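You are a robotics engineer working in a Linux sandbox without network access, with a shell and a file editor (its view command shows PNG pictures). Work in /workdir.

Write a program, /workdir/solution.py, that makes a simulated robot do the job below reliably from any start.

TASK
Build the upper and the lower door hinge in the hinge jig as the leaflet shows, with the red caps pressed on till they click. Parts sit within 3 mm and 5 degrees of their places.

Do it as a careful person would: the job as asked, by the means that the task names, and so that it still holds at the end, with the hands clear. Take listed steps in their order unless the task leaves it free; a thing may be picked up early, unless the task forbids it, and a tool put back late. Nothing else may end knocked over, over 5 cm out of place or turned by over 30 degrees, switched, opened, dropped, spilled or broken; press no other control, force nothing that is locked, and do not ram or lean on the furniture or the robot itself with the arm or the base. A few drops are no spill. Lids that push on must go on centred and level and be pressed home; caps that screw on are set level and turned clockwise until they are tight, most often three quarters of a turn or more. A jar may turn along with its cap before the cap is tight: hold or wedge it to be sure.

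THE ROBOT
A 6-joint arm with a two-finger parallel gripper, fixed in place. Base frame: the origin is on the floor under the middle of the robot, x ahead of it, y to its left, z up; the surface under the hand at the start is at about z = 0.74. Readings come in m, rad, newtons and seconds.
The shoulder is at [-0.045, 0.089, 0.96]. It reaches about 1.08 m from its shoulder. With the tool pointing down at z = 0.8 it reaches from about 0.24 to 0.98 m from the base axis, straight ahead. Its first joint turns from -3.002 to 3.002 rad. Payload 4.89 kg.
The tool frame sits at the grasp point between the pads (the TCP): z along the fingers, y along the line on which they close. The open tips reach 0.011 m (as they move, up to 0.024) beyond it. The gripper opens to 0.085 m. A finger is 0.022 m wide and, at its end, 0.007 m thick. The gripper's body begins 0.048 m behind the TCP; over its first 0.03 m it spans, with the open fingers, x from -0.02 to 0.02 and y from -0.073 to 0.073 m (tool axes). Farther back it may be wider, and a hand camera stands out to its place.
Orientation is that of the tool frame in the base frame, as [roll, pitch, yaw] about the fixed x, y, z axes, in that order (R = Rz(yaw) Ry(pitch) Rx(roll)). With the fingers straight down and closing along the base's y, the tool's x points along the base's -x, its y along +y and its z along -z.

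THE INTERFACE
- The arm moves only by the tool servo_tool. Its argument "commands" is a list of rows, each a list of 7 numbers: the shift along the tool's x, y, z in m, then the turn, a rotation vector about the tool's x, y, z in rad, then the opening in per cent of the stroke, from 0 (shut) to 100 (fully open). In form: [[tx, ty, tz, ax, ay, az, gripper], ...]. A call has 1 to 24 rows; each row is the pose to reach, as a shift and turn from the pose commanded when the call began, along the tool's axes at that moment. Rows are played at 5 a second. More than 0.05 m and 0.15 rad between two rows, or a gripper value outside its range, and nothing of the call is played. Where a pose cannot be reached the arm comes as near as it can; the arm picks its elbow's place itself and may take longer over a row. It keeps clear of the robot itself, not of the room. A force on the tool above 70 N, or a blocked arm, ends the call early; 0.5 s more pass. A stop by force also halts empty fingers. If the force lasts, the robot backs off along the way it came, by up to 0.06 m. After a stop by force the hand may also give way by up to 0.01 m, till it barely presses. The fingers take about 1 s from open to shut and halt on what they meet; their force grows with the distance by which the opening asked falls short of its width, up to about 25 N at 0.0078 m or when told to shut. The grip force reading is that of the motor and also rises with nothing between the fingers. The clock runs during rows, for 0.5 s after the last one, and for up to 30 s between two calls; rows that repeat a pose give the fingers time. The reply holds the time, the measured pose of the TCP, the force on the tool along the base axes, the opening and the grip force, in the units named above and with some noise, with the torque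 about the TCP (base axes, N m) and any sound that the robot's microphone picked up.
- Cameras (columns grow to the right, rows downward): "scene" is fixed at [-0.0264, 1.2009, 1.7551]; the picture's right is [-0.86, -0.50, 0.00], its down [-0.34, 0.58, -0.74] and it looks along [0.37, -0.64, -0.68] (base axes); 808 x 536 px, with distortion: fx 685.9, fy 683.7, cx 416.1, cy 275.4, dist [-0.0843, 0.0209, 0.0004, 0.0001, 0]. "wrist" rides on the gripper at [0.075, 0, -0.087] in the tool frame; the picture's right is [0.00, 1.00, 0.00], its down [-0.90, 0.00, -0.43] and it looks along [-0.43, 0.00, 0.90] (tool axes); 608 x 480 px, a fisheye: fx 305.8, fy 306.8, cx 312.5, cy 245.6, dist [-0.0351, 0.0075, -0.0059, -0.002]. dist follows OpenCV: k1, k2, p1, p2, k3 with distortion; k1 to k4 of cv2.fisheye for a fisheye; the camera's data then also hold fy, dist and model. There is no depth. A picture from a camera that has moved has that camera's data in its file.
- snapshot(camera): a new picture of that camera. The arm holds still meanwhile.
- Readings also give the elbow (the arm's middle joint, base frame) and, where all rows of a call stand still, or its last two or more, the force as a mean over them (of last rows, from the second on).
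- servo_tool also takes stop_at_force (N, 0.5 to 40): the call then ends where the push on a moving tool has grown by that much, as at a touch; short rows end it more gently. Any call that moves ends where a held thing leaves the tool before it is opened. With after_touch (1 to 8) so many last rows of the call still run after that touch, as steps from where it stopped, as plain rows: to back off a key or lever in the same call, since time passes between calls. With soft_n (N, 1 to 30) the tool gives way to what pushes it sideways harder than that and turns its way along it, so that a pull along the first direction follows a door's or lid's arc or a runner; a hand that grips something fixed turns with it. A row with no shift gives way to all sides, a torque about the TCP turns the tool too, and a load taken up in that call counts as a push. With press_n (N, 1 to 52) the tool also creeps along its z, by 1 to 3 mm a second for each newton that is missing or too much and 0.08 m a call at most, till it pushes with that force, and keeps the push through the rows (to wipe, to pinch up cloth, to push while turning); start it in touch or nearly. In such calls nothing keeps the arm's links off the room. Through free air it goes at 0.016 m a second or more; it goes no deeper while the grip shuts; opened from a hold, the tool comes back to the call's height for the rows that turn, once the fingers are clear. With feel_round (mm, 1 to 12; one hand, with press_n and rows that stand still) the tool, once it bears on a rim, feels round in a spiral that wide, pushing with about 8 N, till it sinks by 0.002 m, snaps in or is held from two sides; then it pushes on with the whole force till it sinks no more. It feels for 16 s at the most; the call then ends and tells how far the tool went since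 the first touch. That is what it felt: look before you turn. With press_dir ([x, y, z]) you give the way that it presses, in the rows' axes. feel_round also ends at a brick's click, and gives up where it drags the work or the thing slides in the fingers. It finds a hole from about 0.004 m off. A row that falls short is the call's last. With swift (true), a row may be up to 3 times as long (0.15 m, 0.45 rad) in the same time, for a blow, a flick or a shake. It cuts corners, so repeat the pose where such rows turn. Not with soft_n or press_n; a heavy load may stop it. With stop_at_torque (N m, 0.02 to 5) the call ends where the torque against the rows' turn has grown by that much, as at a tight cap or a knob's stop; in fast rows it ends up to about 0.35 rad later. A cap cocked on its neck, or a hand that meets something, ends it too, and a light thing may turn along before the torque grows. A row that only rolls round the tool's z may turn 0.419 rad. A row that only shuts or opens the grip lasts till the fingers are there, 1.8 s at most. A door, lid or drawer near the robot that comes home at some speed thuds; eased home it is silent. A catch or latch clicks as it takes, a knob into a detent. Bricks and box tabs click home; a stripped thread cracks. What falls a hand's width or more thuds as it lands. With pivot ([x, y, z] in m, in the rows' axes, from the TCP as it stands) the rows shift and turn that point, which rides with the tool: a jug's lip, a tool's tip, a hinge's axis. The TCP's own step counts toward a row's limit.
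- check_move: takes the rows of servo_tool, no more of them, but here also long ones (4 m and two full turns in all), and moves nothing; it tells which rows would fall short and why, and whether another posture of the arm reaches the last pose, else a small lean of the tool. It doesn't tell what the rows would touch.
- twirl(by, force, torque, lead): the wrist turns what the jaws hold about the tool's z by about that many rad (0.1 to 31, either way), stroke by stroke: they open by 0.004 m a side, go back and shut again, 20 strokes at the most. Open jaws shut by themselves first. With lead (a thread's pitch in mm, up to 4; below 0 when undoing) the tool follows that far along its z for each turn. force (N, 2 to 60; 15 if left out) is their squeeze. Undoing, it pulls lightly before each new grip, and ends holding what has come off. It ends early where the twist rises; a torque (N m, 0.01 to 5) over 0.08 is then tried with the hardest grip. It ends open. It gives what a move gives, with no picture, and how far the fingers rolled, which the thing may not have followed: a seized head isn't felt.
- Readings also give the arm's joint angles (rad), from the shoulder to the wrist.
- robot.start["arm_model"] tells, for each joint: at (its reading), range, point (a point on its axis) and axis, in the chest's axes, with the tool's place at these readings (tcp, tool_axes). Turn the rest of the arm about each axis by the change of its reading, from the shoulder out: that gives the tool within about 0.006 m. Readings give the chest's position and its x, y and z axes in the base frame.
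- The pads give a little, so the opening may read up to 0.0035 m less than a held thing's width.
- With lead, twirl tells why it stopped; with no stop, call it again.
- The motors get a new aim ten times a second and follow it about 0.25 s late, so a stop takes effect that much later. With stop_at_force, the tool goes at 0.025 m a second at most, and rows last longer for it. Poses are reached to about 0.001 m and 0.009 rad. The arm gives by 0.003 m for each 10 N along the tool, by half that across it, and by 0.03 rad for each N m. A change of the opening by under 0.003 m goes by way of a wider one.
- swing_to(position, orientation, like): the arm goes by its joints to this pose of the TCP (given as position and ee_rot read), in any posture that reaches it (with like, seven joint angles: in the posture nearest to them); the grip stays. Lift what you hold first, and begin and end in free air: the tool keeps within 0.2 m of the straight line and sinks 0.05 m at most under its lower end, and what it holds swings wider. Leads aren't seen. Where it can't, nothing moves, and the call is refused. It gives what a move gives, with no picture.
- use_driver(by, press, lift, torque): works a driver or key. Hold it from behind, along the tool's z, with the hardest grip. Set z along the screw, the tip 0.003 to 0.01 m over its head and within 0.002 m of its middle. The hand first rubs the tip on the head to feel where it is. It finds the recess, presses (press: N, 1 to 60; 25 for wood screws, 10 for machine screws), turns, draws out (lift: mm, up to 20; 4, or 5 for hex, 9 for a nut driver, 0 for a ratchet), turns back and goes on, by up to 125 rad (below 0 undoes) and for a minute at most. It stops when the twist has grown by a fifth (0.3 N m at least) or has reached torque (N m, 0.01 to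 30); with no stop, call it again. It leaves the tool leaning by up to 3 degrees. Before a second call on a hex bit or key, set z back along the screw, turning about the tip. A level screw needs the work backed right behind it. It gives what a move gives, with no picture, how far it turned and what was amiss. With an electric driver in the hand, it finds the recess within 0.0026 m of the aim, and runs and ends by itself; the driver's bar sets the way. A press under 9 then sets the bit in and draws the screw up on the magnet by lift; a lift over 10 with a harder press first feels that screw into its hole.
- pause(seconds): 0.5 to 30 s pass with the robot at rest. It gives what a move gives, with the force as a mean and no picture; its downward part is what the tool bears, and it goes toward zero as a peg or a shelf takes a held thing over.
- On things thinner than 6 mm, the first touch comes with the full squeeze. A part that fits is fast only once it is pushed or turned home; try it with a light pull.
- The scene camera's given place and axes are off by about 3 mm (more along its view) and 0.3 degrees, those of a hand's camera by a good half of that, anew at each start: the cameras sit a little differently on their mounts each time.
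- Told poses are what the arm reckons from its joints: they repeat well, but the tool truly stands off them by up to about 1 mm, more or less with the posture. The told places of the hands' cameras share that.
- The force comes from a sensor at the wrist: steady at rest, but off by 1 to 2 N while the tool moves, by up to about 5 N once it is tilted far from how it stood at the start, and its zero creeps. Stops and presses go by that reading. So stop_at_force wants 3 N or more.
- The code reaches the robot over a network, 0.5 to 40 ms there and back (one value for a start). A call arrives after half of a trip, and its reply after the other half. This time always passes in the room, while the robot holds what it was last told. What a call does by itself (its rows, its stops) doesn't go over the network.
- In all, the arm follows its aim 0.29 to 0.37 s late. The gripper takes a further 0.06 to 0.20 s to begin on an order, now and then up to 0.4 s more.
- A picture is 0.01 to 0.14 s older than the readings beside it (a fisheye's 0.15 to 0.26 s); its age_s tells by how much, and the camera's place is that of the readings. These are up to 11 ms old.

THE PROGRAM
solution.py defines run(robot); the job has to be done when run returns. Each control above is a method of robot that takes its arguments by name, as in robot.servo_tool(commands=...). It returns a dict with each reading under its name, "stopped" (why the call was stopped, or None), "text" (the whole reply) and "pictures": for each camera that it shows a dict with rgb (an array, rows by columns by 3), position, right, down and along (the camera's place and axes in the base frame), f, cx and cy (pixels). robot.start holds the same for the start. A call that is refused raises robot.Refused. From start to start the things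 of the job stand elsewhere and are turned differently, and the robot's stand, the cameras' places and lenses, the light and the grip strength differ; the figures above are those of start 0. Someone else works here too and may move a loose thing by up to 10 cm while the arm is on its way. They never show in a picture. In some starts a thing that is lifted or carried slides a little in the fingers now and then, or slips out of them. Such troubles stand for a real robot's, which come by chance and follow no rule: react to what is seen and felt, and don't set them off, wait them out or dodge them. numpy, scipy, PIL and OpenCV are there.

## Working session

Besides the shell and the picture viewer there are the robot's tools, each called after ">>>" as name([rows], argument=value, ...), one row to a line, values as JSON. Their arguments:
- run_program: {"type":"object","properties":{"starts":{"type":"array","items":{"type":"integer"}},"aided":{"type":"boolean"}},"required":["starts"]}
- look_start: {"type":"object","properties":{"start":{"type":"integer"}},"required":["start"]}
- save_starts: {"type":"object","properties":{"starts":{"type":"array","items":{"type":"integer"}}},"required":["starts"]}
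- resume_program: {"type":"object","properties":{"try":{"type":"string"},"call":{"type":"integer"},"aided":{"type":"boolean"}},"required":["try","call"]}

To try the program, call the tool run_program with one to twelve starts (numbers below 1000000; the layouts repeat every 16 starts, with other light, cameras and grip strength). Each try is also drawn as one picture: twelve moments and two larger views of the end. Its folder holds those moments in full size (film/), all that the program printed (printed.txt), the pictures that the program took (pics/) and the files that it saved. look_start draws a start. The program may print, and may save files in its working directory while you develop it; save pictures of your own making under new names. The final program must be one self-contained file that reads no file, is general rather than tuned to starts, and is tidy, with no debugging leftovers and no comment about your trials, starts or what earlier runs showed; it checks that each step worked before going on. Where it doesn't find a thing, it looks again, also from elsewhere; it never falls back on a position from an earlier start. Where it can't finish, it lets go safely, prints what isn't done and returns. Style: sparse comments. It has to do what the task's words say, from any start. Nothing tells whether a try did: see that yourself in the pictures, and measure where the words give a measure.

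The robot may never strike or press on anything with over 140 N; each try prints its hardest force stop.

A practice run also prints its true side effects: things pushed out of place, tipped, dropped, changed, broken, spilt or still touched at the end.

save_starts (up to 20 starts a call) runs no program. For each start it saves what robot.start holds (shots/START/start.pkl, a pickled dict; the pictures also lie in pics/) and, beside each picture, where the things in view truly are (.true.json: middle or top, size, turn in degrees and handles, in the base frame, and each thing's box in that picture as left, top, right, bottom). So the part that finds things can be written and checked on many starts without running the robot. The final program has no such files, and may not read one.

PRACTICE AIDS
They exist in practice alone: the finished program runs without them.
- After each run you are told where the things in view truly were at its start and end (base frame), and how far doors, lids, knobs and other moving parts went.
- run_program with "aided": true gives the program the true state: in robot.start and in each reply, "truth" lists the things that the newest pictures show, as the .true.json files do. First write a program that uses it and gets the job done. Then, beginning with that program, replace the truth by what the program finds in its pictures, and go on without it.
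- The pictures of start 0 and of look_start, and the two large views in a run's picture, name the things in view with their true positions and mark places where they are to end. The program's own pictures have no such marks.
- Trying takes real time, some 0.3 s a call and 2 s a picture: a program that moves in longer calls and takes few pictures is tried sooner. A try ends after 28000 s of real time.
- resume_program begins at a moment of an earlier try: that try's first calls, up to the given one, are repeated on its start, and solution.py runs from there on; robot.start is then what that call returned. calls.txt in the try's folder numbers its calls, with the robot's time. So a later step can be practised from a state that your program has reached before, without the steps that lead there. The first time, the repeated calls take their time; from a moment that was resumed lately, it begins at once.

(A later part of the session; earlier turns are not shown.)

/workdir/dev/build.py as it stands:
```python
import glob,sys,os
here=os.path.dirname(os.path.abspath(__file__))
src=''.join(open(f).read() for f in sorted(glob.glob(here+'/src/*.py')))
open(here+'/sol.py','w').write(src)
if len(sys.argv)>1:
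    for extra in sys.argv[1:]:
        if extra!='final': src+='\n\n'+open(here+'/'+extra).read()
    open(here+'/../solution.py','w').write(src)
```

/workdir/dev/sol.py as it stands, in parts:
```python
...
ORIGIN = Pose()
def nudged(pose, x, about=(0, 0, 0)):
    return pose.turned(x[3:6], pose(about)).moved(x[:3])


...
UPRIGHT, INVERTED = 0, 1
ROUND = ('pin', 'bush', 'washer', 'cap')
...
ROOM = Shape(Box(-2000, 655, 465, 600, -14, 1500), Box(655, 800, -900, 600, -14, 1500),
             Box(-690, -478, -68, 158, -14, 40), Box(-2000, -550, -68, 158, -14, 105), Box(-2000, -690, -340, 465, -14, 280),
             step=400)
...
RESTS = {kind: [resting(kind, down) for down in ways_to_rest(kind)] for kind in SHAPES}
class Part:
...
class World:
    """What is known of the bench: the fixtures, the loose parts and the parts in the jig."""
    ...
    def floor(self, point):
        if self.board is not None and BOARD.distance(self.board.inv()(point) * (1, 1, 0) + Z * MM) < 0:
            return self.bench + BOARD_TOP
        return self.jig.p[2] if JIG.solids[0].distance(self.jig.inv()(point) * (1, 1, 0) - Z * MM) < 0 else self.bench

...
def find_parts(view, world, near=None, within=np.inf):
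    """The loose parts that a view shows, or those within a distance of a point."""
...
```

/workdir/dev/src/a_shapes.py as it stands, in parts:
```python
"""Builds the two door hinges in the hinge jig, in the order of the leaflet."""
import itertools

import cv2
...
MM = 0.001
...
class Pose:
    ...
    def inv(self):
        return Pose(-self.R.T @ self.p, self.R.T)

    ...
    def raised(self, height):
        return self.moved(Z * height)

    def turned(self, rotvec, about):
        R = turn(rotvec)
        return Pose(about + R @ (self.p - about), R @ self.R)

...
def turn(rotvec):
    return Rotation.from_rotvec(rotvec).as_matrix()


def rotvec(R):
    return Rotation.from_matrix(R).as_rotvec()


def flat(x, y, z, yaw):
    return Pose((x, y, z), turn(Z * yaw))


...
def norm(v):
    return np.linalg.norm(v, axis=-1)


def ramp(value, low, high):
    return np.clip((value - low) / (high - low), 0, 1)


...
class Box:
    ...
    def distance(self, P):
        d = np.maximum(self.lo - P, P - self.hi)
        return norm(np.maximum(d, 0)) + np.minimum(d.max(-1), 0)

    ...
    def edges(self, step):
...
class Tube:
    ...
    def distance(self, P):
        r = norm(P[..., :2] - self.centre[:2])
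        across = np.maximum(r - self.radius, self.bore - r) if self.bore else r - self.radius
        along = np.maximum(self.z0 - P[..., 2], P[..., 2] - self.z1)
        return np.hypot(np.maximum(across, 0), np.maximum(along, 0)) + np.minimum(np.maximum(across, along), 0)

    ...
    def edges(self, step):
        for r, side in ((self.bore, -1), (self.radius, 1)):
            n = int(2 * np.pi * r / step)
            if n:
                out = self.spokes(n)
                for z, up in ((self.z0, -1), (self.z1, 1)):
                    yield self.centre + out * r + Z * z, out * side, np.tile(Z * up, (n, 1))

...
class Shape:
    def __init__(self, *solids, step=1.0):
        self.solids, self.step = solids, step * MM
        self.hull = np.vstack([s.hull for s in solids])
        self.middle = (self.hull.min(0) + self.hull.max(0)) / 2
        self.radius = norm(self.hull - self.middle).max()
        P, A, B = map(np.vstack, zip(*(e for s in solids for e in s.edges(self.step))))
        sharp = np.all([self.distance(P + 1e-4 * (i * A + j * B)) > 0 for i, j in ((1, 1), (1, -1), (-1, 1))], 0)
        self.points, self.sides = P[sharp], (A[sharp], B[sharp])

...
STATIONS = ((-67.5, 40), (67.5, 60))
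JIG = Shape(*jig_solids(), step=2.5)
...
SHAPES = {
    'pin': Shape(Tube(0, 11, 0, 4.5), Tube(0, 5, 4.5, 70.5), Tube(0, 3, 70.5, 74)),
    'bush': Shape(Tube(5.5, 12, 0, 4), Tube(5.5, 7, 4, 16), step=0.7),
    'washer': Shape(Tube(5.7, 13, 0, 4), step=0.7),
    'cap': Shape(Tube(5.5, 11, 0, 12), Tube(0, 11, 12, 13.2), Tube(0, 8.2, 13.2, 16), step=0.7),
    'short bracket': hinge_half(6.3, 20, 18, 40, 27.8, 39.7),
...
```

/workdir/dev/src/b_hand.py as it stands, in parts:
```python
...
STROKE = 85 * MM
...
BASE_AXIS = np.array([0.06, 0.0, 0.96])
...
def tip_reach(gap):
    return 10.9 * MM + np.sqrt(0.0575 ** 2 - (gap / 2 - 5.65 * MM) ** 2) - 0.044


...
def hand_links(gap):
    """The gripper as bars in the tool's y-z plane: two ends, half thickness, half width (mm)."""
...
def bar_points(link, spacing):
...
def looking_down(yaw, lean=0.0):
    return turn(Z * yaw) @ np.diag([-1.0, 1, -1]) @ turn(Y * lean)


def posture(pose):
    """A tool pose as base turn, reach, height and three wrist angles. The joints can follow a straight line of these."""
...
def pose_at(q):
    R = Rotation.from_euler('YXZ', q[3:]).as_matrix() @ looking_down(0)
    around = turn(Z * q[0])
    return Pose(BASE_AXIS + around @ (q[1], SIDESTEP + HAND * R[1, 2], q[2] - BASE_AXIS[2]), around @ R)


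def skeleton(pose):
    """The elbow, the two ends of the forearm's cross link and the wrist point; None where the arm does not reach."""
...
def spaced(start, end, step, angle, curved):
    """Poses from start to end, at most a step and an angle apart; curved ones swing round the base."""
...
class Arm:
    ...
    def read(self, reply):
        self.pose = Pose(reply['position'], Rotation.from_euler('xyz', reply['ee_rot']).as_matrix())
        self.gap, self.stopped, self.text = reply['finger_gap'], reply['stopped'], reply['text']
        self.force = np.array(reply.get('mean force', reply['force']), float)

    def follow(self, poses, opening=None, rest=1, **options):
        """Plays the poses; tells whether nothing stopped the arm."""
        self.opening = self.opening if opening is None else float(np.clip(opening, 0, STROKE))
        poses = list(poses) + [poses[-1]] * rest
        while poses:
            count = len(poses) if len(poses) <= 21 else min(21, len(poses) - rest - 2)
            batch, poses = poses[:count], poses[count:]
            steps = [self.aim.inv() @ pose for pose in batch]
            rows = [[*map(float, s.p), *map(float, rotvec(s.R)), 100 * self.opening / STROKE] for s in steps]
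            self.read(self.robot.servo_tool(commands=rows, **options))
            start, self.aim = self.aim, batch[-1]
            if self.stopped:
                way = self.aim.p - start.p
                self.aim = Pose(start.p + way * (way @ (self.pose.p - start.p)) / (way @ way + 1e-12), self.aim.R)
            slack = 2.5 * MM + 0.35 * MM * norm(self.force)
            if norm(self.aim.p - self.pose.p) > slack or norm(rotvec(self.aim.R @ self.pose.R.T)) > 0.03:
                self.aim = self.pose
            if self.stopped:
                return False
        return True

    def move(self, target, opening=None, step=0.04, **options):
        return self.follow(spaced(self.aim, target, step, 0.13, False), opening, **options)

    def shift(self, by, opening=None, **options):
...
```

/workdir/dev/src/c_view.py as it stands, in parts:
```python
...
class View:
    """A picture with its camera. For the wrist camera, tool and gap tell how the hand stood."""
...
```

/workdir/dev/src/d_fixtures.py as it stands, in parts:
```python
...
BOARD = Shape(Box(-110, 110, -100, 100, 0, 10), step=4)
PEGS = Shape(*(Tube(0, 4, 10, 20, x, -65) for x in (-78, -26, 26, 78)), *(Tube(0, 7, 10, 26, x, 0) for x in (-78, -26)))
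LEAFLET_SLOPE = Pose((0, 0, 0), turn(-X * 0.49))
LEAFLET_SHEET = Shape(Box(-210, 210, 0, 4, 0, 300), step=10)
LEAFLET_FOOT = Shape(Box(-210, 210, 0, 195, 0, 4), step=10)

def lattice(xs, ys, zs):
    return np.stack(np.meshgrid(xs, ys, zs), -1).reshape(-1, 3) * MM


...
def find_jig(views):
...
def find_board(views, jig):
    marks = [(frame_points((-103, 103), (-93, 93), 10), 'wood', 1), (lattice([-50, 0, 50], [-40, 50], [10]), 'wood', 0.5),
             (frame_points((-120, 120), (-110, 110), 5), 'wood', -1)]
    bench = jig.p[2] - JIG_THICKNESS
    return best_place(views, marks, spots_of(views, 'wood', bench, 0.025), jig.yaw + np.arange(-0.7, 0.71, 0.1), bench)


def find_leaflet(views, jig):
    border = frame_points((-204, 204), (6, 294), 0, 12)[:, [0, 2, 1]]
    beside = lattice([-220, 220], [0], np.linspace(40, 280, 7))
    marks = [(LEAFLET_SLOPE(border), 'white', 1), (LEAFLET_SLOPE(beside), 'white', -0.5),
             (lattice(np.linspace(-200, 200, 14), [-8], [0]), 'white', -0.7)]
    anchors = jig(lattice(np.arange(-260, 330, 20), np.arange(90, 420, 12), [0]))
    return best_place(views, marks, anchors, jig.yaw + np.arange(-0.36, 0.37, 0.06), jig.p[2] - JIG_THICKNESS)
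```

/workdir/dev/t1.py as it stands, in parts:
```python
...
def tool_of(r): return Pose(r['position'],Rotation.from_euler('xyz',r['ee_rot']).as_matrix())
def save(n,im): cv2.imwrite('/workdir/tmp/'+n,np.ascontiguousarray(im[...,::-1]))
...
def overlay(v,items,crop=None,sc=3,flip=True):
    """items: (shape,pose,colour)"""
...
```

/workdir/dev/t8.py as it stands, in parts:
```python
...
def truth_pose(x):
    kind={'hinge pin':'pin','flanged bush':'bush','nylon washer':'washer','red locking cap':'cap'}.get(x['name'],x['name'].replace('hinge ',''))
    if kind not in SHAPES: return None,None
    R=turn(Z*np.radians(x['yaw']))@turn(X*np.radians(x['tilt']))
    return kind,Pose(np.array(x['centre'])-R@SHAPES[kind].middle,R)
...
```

```bash
cd /workdir/dev; df -h /workdir | tail -1; python - <<'E'
s=open('src/a_shapes.py').read()
s=s.replace("import itertools\n","import functools\nimport itertools\n")
s=s.replace("""        self.middle = (self.hull.min(0) + self.hull.max(0)) / 2
""","""        self.low, self.high = self.hull.min(0), self.hull.max(0)
        self.middle = (self.low + self.high) / 2
""")
open('src/a_shapes.py','w').write(s)
s=open('src/b_hand.py').read()
a=s.index("            start, self.aim = self.aim, batch[-1]"); b=s.index("    def move(")
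s=s[:a]+'''            start, self.aim = self.aim, batch[-1]
            if self.stopped or 'press_n' in options:
                way = self.aim.p - start.p
                self.aim = Pose(start.p + way * (way @ (self.pose.p - start.p)) / (way @ way + 1e-12), self.aim.R)
            error = np.r_[self.pose.p - self.aim.p, rotvec(self.pose.R @ self.aim.R.T)]
            if 'press_n' in options or norm(error[:3]) > 3 * MM + 0.5 * MM * norm(self.force) or norm(error[3:]) > 0.03:
                self.aim = self.pose
            elif not (poses or options or self.stopped) and norm(self.force) < 3:
                self.aim = nudged(self.aim, error / 2)
            if self.stopped:
                return False
        return True

'''+s[b:]
open('src/b_hand.py','w').write(s)
E
cat > src/g_plan.py <<'E'


# ---------------------------------------------------------------- keeping clear

CARRY_HEIGHT = 0.105
MOST_LEAN = np.radians(53)
CAMERA_PARTS = (Box(52, 102, -24, 24, -125, -70), Box(30, 95, -16, 16, -150, -110), Box(-68, -30, -22, 22, -160, -100))


@functools.lru_cache(None)
def hand_cloud(millimetres):
    """Balls (tool frame) that outline the hand at an opening: x, y, z and radius."""
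    points = [bar_points(link, 4 if link[3] == 11 else 8 if link[3] < 20 else 13) for link in hand_links(millimetres * MM)]
    points += [edge[0] for box in CAMERA_PARTS for edge in box.edges(8 * MM)] + [box.hull for box in CAMERA_PARTS]
    points = np.vstack(points)
    wrist = [(0, 0, z, 0.045) for z in np.arange(-0.15, -0.29, -0.03)]
    return np.vstack([np.column_stack([points, np.zeros(len(points))]), wrist])


def body_cloud(tool, opening, load=None):
    """The balls of hand, arm and load (base frame); None where the arm does not reach."""
    joints = skeleton(tool)
    if joints is None:
        return None
    hand = hand_cloud(round(opening / MM))
    if load is not None:
        points = load.pose(load.shape.points[::5])
        hand = np.vstack([hand, np.column_stack([points, np.zeros(len(points))])])
    links = np.vstack([np.linspace(a, b, n) for a, b, n in zip(joints, joints[1:], (10, 4, 4))])
    return np.vstack([np.column_stack([tool(hand[:, :3]), hand[:, 3]]), np.column_stack([links, np.full(len(links), 0.065)])])


def clearance(cloud, things, beyond=0.03):
    """The least distance between the balls and the things, or beyond if that is less."""
    for shape, pose in things:
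        local = (cloud[:, :3] - pose.p) @ pose.R
        near = np.maximum(shape.low - local, local - shape.high).max(1) - cloud[:, 3] < beyond
        if near.any():
            beyond = min(beyond, (shape.distance(local[near]) - cloud[near, 3]).min())
    return beyond


def surroundings(world, without=None):
    """What the fingers may come close to, and what they should give room."""
    firm = [(JIG, world.jig)] + [(part.shape, part.pose) for part in world.built]
    if world.board is not None:
        firm += [(BOARD, world.board)]
    shy = [(ROOM, world.jig)] + [(part.shape, part.pose) for part in world.loose if part is not without]
    if world.board is not None:
        shy += [(PEGS, world.board)]
    if world.leaflet is not None:
        shy += [(LEAFLET_BULK, world.leaflet @ LEAFLET_SLOPE)]
    return firm, shy


def is_free(world, tool, opening, load=None, margin=0.01):
    cloud = body_cloud(tool, opening, load)
    return (cloud is not None and (cloud[:, 2] - cloud[:, 3]).min() > world.bench + margin
            and clearance(cloud, sum(surroundings(world), []), margin) >= margin)


def route(world, start, end, opening, load=None):
    """Poses that lead up, over and down to the end by the lowest way that keeps clear; None if there is none."""
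    def lifted(pose, extra):
        cloud = body_cloud(pose, opening, load)
        lowest = pose.p[2] - 0.08 if cloud is None else (cloud[:, 2] - cloud[:, 3]).min()
        return pose.raised(max(0, world.bench + CARRY_HEIGHT + extra - lowest))

    if norm(end.p - start.p) < 0.16:
        direct = spaced(start, end, 0.02, 0.1, True)
        if all(is_free(world, pose, opening, load, 0.006) for pose in direct[:-1]):
            return spaced(start, end, 0.04, 0.135, True)
    for extra, pull in ((0, 0), (0, 0.06), (0.04, 0), (0.04, 0.08), (0.04, 0.16), (0.1, 0.08), (0.1, 0.25), (0.2, 0.1)):
        corners = [lifted(start, extra), lifted(end, extra)]
        if pull:
            a, b = map(posture, corners)
            a[1] = b[1] = max(min(a[1], b[1]) - pull, 0.36)
            corners[1:1] = pose_at(a), pose_at(b)
        over = [pose for a, b in zip(corners, corners[1:]) for pose in spaced(a, b, 0.045, 0.135, True)]
        if all(is_free(world, pose, opening, load, 0.012) for pose in over[:-1]) and skeleton(over[-1]) is not None:
            up = spaced(start, corners[0], 0.04, 0.135, False) + corners[:1] if corners[0].p[2] > start.p[2] + MM else []
            down = corners[-1:] + spaced(corners[-1], end, 0.04, 0.135, False) if corners[-1].p[2] > end.p[2] + MM else []
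            return up + over + down
    return None


def viewpoint(world, target, offset, yaw):
    """A free tool pose, turned as nearly as may be to the yaw, that has the target at an offset in its frame."""
    outward = np.cross((target - BASE_AXIS) * (1, 1, 0), Z)
    options = itertools.product((0, 0.25, 0.5, 0.75), np.radians(np.arange(-180, 180, 20)), (0, 0.05, 0.1))
    for lean, swing, back in sorted(options, key=lambda option: 3 * option[0] + abs(option[1]) / 2 + 10 * option[2]):
        R = turn(outward / norm(outward) * lean) @ looking_down(yaw + swing)
        tool = Pose(target - R @ (np.array(offset) + Z * back), R)
        if is_free(world, tool, STROKE, margin=0.02):
            return tool
    return None


# ---------------------------------------------------------------- grasps

def holds(kind):
    """Where pads can bear: closing direction, width, the ends of the line they bear on, and a cost (mm, part frame)."""
    if kind == 'pin':
        return [(Y, 10, Z * z, Z * (z + 22), (48 - z) / 60) for z in (48, 36, 24, 12)]
    if kind in ROUND:
        return {'bush': [(Y, 14, Z * 5.5, Z * 16, 0), (Y, 24, Z * 0, Z * 4, 0)], 'washer': [(Y, 26, Z * 0, Z * 4, 0)],
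                'cap': [(Y, 22, Z * 2.5, Z * 13, 0)]}[kind]
    eye, arm, plate = SHAPES[kind].solids
    half, length, height, top = round(plate.hi[0] / MM), (plate.lo[1] + plate.hi[1]) / 2 / MM, round(plate.hi[2] / MM), eye.z1 / MM
    at = Y * length
    return ([(X, 2 * half, at + Z * 16, at + Z * height, 0), (X, 2 * half, at + Z * 2, at + Z * 24, 0.3),
             (Y, 8, at + Z * (arm.hi[2] / MM + 4), at + Z * height, 0.7), (Z, height, at + (-11, 0, height / 2), at + (11, 0, height / 2), 0.5)]
            + [(Y, 8, at + (x, 0, 8), at + (x, 0, height - 8), 0.9) for x in (4 - half, half - 4)]
            + [(turn(Z * a) @ X, 28, Z * 4, Z * top, 0.6 + abs(a) / 2) for a in (0, -0.3, 0.3, -0.55, 0.55)])


class Grasp:
    """How the tool stands in the part's frame while it holds the part at a point."""

    def __init__(self, tool, width, point, cost):
        self.tool, self.width, self.point, self.cost = tool, width, point, cost


def pad_place(shape, R, width, line, floors):
    """Where the TCP lets the pads cover most of a line without meeting the part's other faces or a floor."""
    tip = tip_reach(width)
    middle = line.mean(0)
    places = middle - lattice((0, -4, 4, -7, 7), [0], tip / MM - np.arange(-2, 13, 0.5)) @ R.T
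    face = np.vstack([lattice(np.linspace(-11, 11, 7), [side * (width / MM / 2 + 0.7)], tip / MM - np.array([0, 3, 7, 12, 20, 30]))
                      for side in (-1, 1)])
    corners = lattice([-11, 11], np.array([-1, 1]) * (width / MM / 2 + 6.7), [tip / MM]) @ R.T
    for up, level in floors:
        places = places[places @ up + (corners @ up).min() > level + 0.9 * MM]
    places = places[shape.distance(places[:, None] + face @ R.T).min(1, initial=1) > 0.55 * MM]
    if not len(places):
        return None, 0
    inside = (line - places[:, None]) @ R
    covered = ((abs(inside[..., 0]) < 9 * MM) & (inside[..., 2] < tip)).mean(1) * norm(line[-1] - line[0])
    best = np.argmax(covered - 0.1 * abs((middle - places) @ R[:, 0]) + 0.01 * (places @ R[:, 2]))
    return places[best], covered[best]


@functools.lru_cache(None)
def grasps(kind, rest, next_rest, ledge):
    """The grasps, cheapest first, that take a part from one way of resting to another, where a ledge rises beside it."""
    shape, found = SHAPES[kind], []
    lies = RESTS[kind][rest], RESTS[kind][next_rest]
    floors = [(lie.R[2], height - lie.p[2]) for lie, height in zip(lies, (0, ledge))]
    for (closing, width, a, b, cost), sign in itertools.product(holds(kind), (1, -1)):
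        if max(abs(closing @ up) for up, _ in floors) > 0.4 or sign < 0 and Part(kind, rest, ORIGIN).spins:
            continue
        down = np.cross(closing, np.cross(closing, floors[0][0]))
        for lean in np.radians(np.arange(-52.5, 53, 7.5)):
            ahead = turn(closing * lean) @ down / norm(down)
            leans = np.arccos(np.clip([-ahead @ up for up, _ in floors], -1, 1))
            if leans.max() > MOST_LEAN:
                continue
            R = np.column_stack([np.cross(sign * closing, ahead), sign * closing, ahead])
            line = np.linspace(a, b, 21) * MM
            place, covered = pad_place(shape, R, width * MM, line, floors)
            if covered > 2.4 * MM:
                weak = 1 - min(covered, 0.01) / 0.01
                found.append(Grasp(Pose(place, R), width * MM, line.mean(0), cost + weak + leans.sum() * (0.3 + leans.max())))
    return sorted(found, key=lambda grasp: grasp.cost)


def headroom(part, grasp, tool):
    """How far the tool has to rise from a grasp for its fingertips to be over the part."""
    tips = tool(lattice([-11, 11], [0], [tip_reach(grasp.width) / MM]))[:, 2].min()
    return max(part.pose(part.shape.hull)[:, 2].max() - tips, 0)


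class Stance:
    """A tool pose for a grasp, with the opening of the fingers while they come or go."""

    def __init__(self, part, tool, opening, cost):
        self.part, self.tool, self.opening, self.cost = part, tool, opening, cost


def best_stance(world, parts, grasp, price, without=None, bound=np.inf):
    """Among some poses of a part, the one at which the grasp is cheapest and has most room."""
    firm, shy = surroundings(world, without)
    best = None
    for cost, part in sorted(((price(part.pose @ grasp.tool), part) for part in parts), key=lambda option: option[0]):
        tool = part.pose @ grasp.tool
        if cost >= bound:
            break
        if skeleton(tool) is None or skeleton(tool.raised(CARRY_HEIGHT + 0.02)) is None:
            continue
        for spare, tight in ((0.014, 0), (0.009, 0.15), (0.005, 0.5)):
            opening = grasp.width + spare
            clouds = [body_cloud(tool, grasp.width + MM), body_cloud(tool, opening)]
            swept = np.vstack(clouds + [clouds[1] + (0, 0, h, 0) for h in (0.01, 0.022, 0.04, 0.07)])
            room = clearance(swept, shy, 0.012)
            total = cost + tight + ramp(room, 0.012, 0.002) ** 2
            if (room > 1.5 * MM and total < bound and (swept[:, 2] - swept[:, 3]).min() > world.bench + 0.5 * MM
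                    and clearance(swept, firm + [(part.shape, part.pose)], 0.002) > 0.3 * MM):
                best, bound = Stance(part, tool, opening, total), total
            if room >= 0.012 and best is not None and best.part is part:
                break
    return best


def turns_of(part, always=False):
    """The part at each turn about the vertical that makes no difference to it."""
    angles = np.radians(np.arange(0, 360, 15)) if part.spins or always else [0]
    return [Part(part.kind, part.rest, part.pose.turned(Z * angle, part.middle)) for angle in angles]


class Plan:
    def __init__(self, grasp, pick, place, into_jig):
        self.grasp, self.pick, self.place, self.into_jig = grasp, pick, place, into_jig
        self.cost = grasp.cost + pick.cost + place.cost


def plan_move(world, part, targets, ledge, into_jig, bound):
    """The cheapest way to take a part to one of some target poses."""
    front, best = looking_down(world.jig.yaw + np.pi / 2), None
    for grasp in grasps(part.kind, part.rest, targets[0].rest, ledge):
        if grasp.cost >= bound:
            break
        if all(skeleton(turned.pose @ grasp.tool) is None for turned in turns_of(part)):
            continue
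        place = best_stance(world, targets, grasp, lambda tool: 0.1 * norm(rotvec(tool.R @ front.T)), part, bound - grasp.cost)
        pick = place and best_stance(world, turns_of(part), grasp, lambda tool: 0.06 * abs(posture(tool) - posture(place.tool))[5],
                                     part, bound - grasp.cost - place.cost)
        if pick:
            best = Plan(grasp, pick, place, into_jig)
            bound = best.cost
    return best


def free_spot(world, part):
    """A place on the bench, in easy reach, with as much room round it as there is."""
    spots = world.jig(lattice(np.arange(-400, 450, 25), np.arange(-260, 100, 25), [0]))
    others = [world.jig(JIG.points[::20])] + [other.middle[None] for other in world.loose if other is not part]
    others += [] if world.board is None else [world.board(BOARD.points)]
    room = norm(spots[:, None, :2] - np.vstack(others)[:, :2]).min(1)
    return spots[np.argmax(np.minimum(room, 0.14) - 0.3 * np.maximum(abs(norm((spots - BASE_AXIS)[:, :2]) - 0.56) - 0.08, 0)
                           - 0.02 * norm(spots - world.jig.p))]


def plan_transfer(world, part, goal, ledge):
    """The next move of a part: into the jig, or, where that is awkward, to a free spot to take it anew."""
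    best = plan_move(world, part, turns_of(goal), ledge, True, np.inf)
    bound, (x, y, _) = best.cost if best else np.inf, free_spot(world, part)
    for rest, lie in enumerate(RESTS[part.kind]):
        onward = grasps(part.kind, rest, goal.rest, ledge)
        extra = 0.4 + (onward[0].cost if onward else np.inf)
        if extra + 0.3 < bound:
            targets = turns_of(Part(part.kind, rest, flat(x, y, world.bench, 0) @ lie), True)
            plan = plan_move(world, part, targets, 0, False, bound - extra)
            if plan:
                best, bound = plan, plan.cost + extra
    return best
E
python - <<'E'
s=open('/workdir/dev/src/d_fixtures.py').read()
s=s.replace("LEAFLET_FOOT =","LEAFLET_BULK = Shape(Box(-215, 215, -4, 30, -10, 305), step=100)\nLEAFLET_FOOT =")
open('/workdir/dev/src/d_fixtures.py','w').write(s)
E
cat > src/h_job.py <<'E'


# ---------------------------------------------------------------- the job

# The leaflet's steps: part, which way up, turn, height of its seat over the jig, and how far the fingers stay over that.
STEPS = (('pin', UPRIGHT, 0, 0, 0), ('bracket', UPRIGHT, 0, 5.6, 0), ('bush', UPRIGHT, 0, 25.6, 0),
         ('leaf', UPRIGHT, -np.pi / 2, 29.6, 0), ('bush', INVERTED, 0, 43.6, 12), ('washer', UPRIGHT, 0, 59.6, -1),
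         ('cap', UPRIGHT, 0, 64.5, 0))


def goals(jig):
    """Each part's name, its place in the jig and the ledge beside it, in the leaflet's order."""
    for name, rest, yaw, seat, ledge in STEPS:
        for (x, _), size, hinge in zip(STATIONS, ('short', 'long'), ('upper', 'lower')):
            kind = name if name in ROUND else f'{size} {name}'
            lie = RESTS[kind][rest]
            pose = jig @ flat(x * MM, 0, seat * MM, yaw) @ Pose(lie.p * Z, lie.R)
            yield f"{'top ' if rest else ''}{name} of the {hinge} hinge", Part(kind, rest, pose), ledge * MM
E
python build.py; cat > t10.py <<'E'
from t1 import *
from t8 import truth_pose
import json,time,sys,glob
def world_of(s):
    d=pickle.load(open(f'../shots/{s}/start.pkl','rb')); sv=View(d['pictures']['scene'])
    J,q=find_jig([sv])
    if s==8: J=J@flat(0.065,0.035,0,np.pi)
    W=World(J); W.board,_=find_board([sv],J); W.leaflet,_=find_leaflet([sv],J)
    T=[]
    for c in ('scene','wrist'):
        for x in json.load(open(f'../shots/{s}/pics/000_{c}.true.json'))['things']:
            if not any(x['centre']==y['centre'] for y in T): T.append(x)
    for x in T:
        k,P=truth_pose(x)
        if x['name']=='peg board': W.board=flat(*x['centre'][:2],.74,np.radians(x['yaw']))
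        if k is None: continue
        rest={0:0,180:1}.get(x['tilt'],1)
        P=flat(*x['centre'][:2],x['foot_top_z'][0],np.radians(x['yaw']))@RESTS[k][rest]
        W.loose.append(Part(k,rest,P))
    return W,tool_of(d)
def lean(t): return round(np.degrees(np.arccos(np.clip(-t.R[2,2],-1,1))))
if __name__=='__main__':
  for s in map(int,sys.argv[1:] or range(16)):
    W,tool=world_of(s); out=[]; t0=time.time()
    for name,goal,ledge in goals(W.jig):
        c=sorted([p for p in W.loose if p.kind==goal.kind],key=lambda p:p.rest!=goal.rest)
        if not c: out.append(name[:6]+':none'); W.built.append(goal); continue
        p=c[0]
        for k in range(3):
            pl=plan_transfer(W,p,goal,ledge)
            if pl is None: out.append(f'{name}:NOPLAN'); break
            W.loose.remove(p)
            load=Part(p.kind,p.rest,pl.grasp.tool.inv())
            r=route(W,pl.pick.tool.raised(.03),pl.place.tool.raised(.085),pl.grasp.width,load)
            if pl.cost>1.3 or not pl.into_jig or r is None or s==0: out.append(f"{p.kind}{'' if pl.into_jig else '>spot'} c{pl.cost:.1f} w{pl.grasp.width*1e3:.0f} l{lean(pl.pick.tool)}/{lean(pl.place.tool)} o{(pl.pick.opening-pl.grasp.width)*1e3:.0f} {'NOROUTE' if r is None else len(r)}")
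            if pl.into_jig: break
            p=pl.place.part; W.loose.append(p)
        W.built.append(goal)
    print(s,round(time.time()-t0,1),' | '.join(out))
E
python t10.py
```

```text
/dev/vda        252G  1.6G   80G   2% /
0 24.6 pin c0.0 w10 l0/0 o14 15 | pin c0.0 w10 l0/0 o14 14 | short bracket>spot c0.0 w56 l0/0 o14 4 | short bracket>spot c0.0 w56 l0/0 o14 2 | short bracket>spot c0.0 w56 l0/0 o14 2 | long bracket c0.1 w56 l0/0 o14 11 | bush c0.0 w14 l0/0 o14 8 | bush c0.0 w14 l0/0 o14 14 | short leaf c0.2 w48 l0/0 o14 11 | long leaf c0.3 w48 l0/0 o14 23 | bush c0.9 w24 l0/0 o14 8 | bush c0.9 w24 l0/0 o14 10 | washer c1.0 w26 l8/8 o14 10 | washer c1.0 w26 l8/8 o14 13 | cap c0.0 w22 l0/0 o14 9 | cap c0.0 w22 l0/0 o14 9
1 17.5 short bracket>spot c0.6 w56 l23/23 o14 18 | short bracket>spot c0.0 w56 l0/0 o14 2 | short bracket>spot c0.0 w56 l0/0 o14 2
2 24.9 short bracket>spot c0.0 w56 l0/0 o14 16 | short bracket>spot c0.0 w56 l0/0 o14 2 | short bracket>spot c0.0 w56 l0/0 o14 2
3 18.3 pin of the lower hinge:NOPLAN | short bracket>spot c0.0 w56 l0/0 o14 17 | short bracket>spot c0.0 w56 l0/0 o14 2 | short bracket>spot c0.0 w56 l0/0 o14 2
4 22.9 short bracket>spot c0.1 w56 l0/0 o14 16 | short bracket>spot c0.0 w56 l0/0 o14 2 | short bracket>spot c0.0 w56 l0/0 o14 2
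5 19.9 short bracket>spot c0.0 w56 l0/0 o14 16 | short bracket>spot c0.0 w56 l0/0 o14 2 | short bracket>spot c0.0 w56 l0/0 o14 2
6 19.5 short bracket>spot c0.1 w56 l0/0 o14 26 | short bracket>spot c0.0 w56 l0/0 o14 2 | short bracket>spot c0.0 w56 l0/0 o14 2
7 21.0 short bracket>spot c0.1 w56 l0/0 o14 28 | short bracket>spot c0.0 w56 l0/0 o14 2 | short bracket>spot c0.0 w56 l0/0 o14 2
8 19.0 short bracket>spot c0.0 w56 l0/0 o14 12 | short bracket>spot c0.0 w56 l0/0 o14 2 | short bracket>spot c0.0 w56 l0/0 o14 2
9 18.3 short bracket>spot c0.1 w56 l0/0 o14 22 | short bracket>spot c0.0 w56 l0/0 o14 2 | short bracket>spot c0.0 w56 l0/0 o14 2
10 21.9 short bracket>spot c0.1 w56 l0/0 o14 21 | short bracket>spot c0.0 w56 l0/0 o14 2 | short bracket>spot c0.0 w56 l0/0 o14 2
11 18.8 short bracket>spot c0.1 w56 l0/0 o14 22 | short bracket>spot c0.0 w56 l0/0 o14 2 | short bracket>spot c0.0 w56 l0/0 o14 2
12 18.1 short bracket>spot c0.1 w56 l0/0 o14 9 | short bracket>spot c0.0 w56 l0/0 o14 2 | short bracket>spot c0.0 w56 l0/0 o14 2
13 17.2 short bracket>spot c0.0 w56 l0/0 o14 7 | short bracket>spot c0.0 w56 l0/0 o14 2 | short bracket>spot c0.0 w56 l0/0 o14 2
14 17.8 short bracket>spot c0.1 w56 l0/0 o14 17 | short bracket>spot c0.0 w56 l0/0 o14 2 | short bracket>spot c0.0 w56 l0/0 o14 2
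15 22.0 short bracket>spot c0.0 w56 l0/0 o14 19 | short bracket>spot c0.0 w56 l0/0 o14 2 | short bracket>spot c0.0 w56 l0/0 o14 2
```

```bash
cd /workdir/dev; python - <<'E'
s=open('src/g_plan.py').read()
s=s.replace("""    at = Y * length
    return ([(X, 2 * half, at + Z * 16, at + Z * height, 0), (X, 2 * half, at + Z * 2, at + Z * 24, 0.3),""","""    at, behind = Y * length, Y * (length + 4)
    return ([(X, 2 * half, behind + Z * 18, behind + Z * height, 0), (X, 2 * half, at + Z * 2, at + Z * 24, 0.3),""")
s=s.replace("cost + weak + leans.sum() * (0.3 + leans.max())))","cost + 0.7 * weak + leans.sum() * (0.3 + leans.max()) + 0.2 * bool(lean)))")
open('src/g_plan.py','w').write(s)
E
python build.py; grep -o '{"name": "hinge pin[^}]*}' ../shots/3/pics/*.true.json; cat > t11.py <<'E'
from t10 import *
W,tool=world_of(3)
d=pickle.load(open(f'../shots/3/start.pkl','rb')); sv=View(d['pictures']['scene']); v=View(d['pictures']['wrist'],tool_of(d))
p=[p for p in W.loose if p.kind=='pin' and p.rest==1][0]
F=[f for f in find_parts(v,W) if f.kind=='pin']; print([(f.rest,ps(f.pose),f.quality) for f in F], ps(p.pose))
items=[(p.shape,p.pose,(255,0,255)),(JIG,W.jig,(0,255,255)),(BOARD,W.board,(0,255,255))]+[(f.shape,f.pose,(255,255,0)) for f in F]
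save('a.png',np.hstack([overlay(sv,items,60,6),overlay(v,items,60,6)]))
for g in grasps('pin',1,0,0): print(round(g.cost,2),ps(g.tool),g.point)
E
python t11.py
```

```text
../shots/3/pics/000_scene.true.json:{"name": "hinge pin", "centre": [0.5, 0.38, 0.777], "size": [0.022, 0.021, 0.074], "yaw": -154.0, "tilt": 0, "foot_top_z": [0.74, 0.814], "box": [414, 439, 429, 468]}
../shots/3/pics/000_scene.true.json:{"name": "hinge pin", "centre": [0.736, 0.305, 0.748], "size": [0.022, 0.021, 0.074], "yaw": 9.0, "tilt": 95, "foot_top_z": [0.73, 0.765], "box": [328, 319, 362, 353]}
../shots/3/pics/000_wrist.true.json:{"name": "hinge pin", "centre": [0.5, 0.38, 0.777], "size": [0.022, 0.021, 0.074], "yaw": -154.0, "tilt": 0, "foot_top_z": [0.74, 0.814], "box": [210, 309, 219, 323]}
../shots/3/pics/000_wrist.true.json:{"name": "hinge pin", "centre": [0.736, 0.305, 0.748], "size": [0.022, 0.021, 0.074], "yaw": 9.0, "tilt": 95, "foot_top_z": [0.73, 0.765], "box": [188, 388, 219, 402]}
[] (699.6,299.2,741.4) yaw -171.0 tilt 95.2
2.34 (-20.9,0.0,67.3) yaw 180.0 tilt 129.8 [0.    0.    0.059]
2.34 (-20.9,0.0,67.3) yaw -0.0 tilt 129.8 [0.    0.    0.059]
2.39 (-19.8,0.0,54.4) yaw 180.0 tilt 129.8 [0.    0.    0.047]
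2.39 (-19.8,0.0,54.4) yaw -0.0 tilt 129.8 [0.    0.    0.047]
2.48 (-19.7,0.0,70.0) yaw 180.0 tilt 137.3 [0.    0.    0.059]
2.48 (-19.7,0.0,70.0) yaw -0.0 tilt 137.3 [0.    0.    0.059]
2.53 (-18.8,0.0,61.5) yaw 180.0 tilt 137.3 [0.    0.    0.047]
2.53 (-18.8,0.0,61.5) yaw -0.0 tilt 137.3 [0.    0.    0.047]
2.55 (-18.6,0.0,41.4) yaw 180.0 tilt 129.8 [0.    0.    0.035]
2.55 (-18.6,0.0,41.4) yaw -0.0 tilt 129.8 [0.    0.    0.035]
2.62 (-17.3,0.0,43.4) yaw 180.0 tilt 137.3 [0.    0.    0.035]
2.62 (-17.3,0.0,43.4) yaw -0.0 tilt 137.3 [0.    0.    0.035]
2.75 (-17.8,0.0,32.7) yaw 180.0 tilt 129.8 [0.    0.    0.023]
2.75 (-17.8,0.0,32.7) yaw -0.0 tilt 129.8 [0.    0.    0.023]
2.82 (-16.4,0.0,34.9) yaw 180.0 tilt 137.3 [0.    0.    0.023]
2.82 (-16.4,0.0,34.9) yaw -0.0 tilt 137.3 [0.    0.    0.023]
```

View /workdir/tmp/a.png

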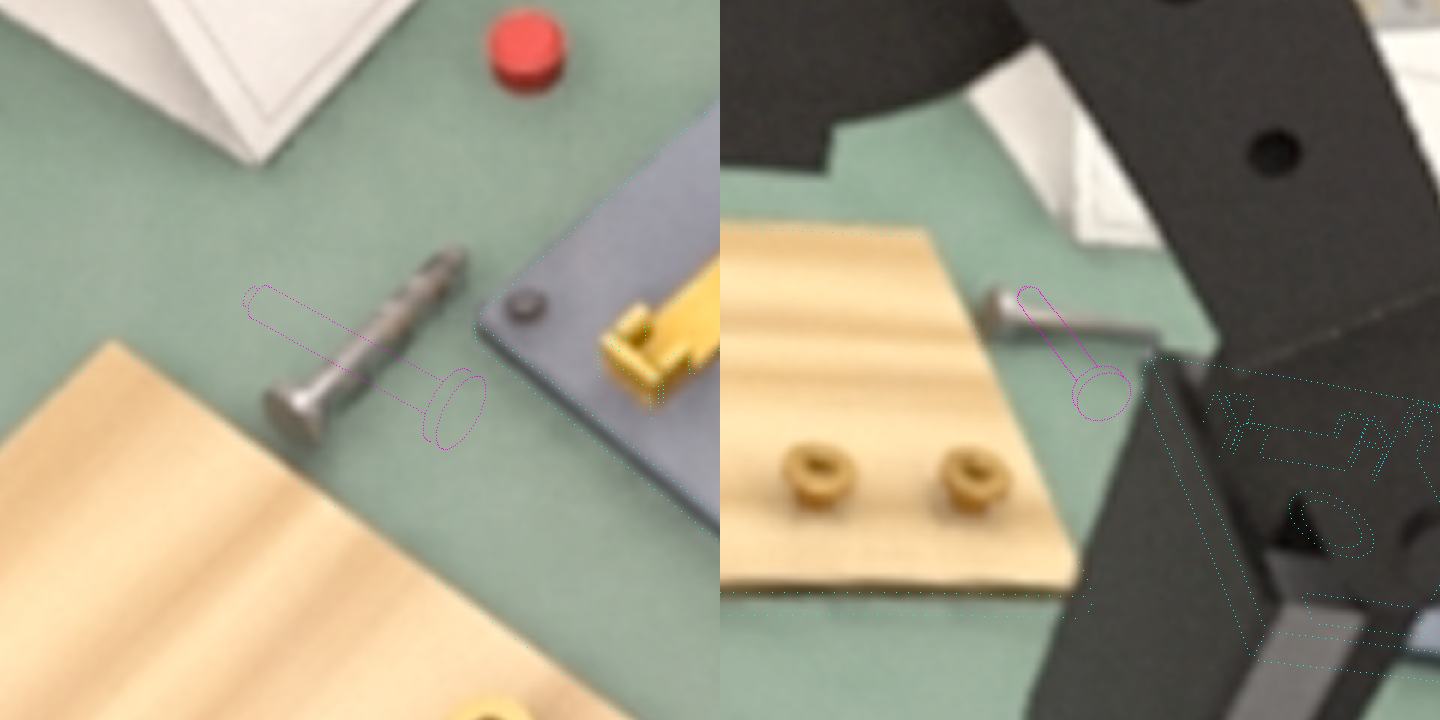

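```bash
cd /workdir/dev; python - <<'E'
s=open('t10.py').read()
s=s.replace("P=flat(*x['centre'][:2],x['foot_top_z'][0],np.radians(x['yaw']))@RESTS[k][rest]","P=flat(*x['centre'][:2],max(.74,x['foot_top_z'][0]),np.radians(x['yaw']-90*(x['tilt']==95)))@RESTS[k][rest]")
s=s.replace("pl.cost>1.3","pl.cost>1")
open('t10.py','w').write(s)
E
(python t10.py 0 1 2 3 4 5 6 7 > /tmp/a.txt &  python t10.py 8 9 10 11 12 13 14 15 > /tmp/b.txt; wait); cat /tmp/a.txt /tmp/b.txt
```

```text
0 8.2 pin c0.0 w10 l0/0 o14 15 | pin c0.0 w10 l0/0 o14 14 | short bracket c0.2 w56 l0/0 o14 30 | long bracket c0.1 w56 l0/0 o14 11 | bush c0.0 w14 l0/0 o14 8 | bush c0.0 w14 l0/0 o14 14 | short leaf c0.2 w48 l0/0 o14 11 | long leaf c0.3 w48 l0/0 o14 23 | bush c0.7 w24 l0/0 o14 8 | bush c0.6 w24 l0/0 o14 10 | washer c0.9 w26 l0/0 o14 10 | washer c0.9 w26 l0/0 o14 13 | cap c0.0 w22 l0/0 o14 9 | cap c0.0 w22 l0/0 o14 9
1 5.6 short bracket>spot c0.8 w56 l23/23 o14 18
2 5.5 
3 4.3 pin c2.5 w10 l45/50 o14 26
4 4.7 washer c1.2 w26 l8/8 o14 10
5 6.2 
6 5.6 
7 7.2 
8 7.2 
9 4.6 
10 5.4 
11 6.4 
12 4.0 
13 6.4 washer c1.0 w26 l0/0 o14 12
14 3.6 
15 6.0 
```

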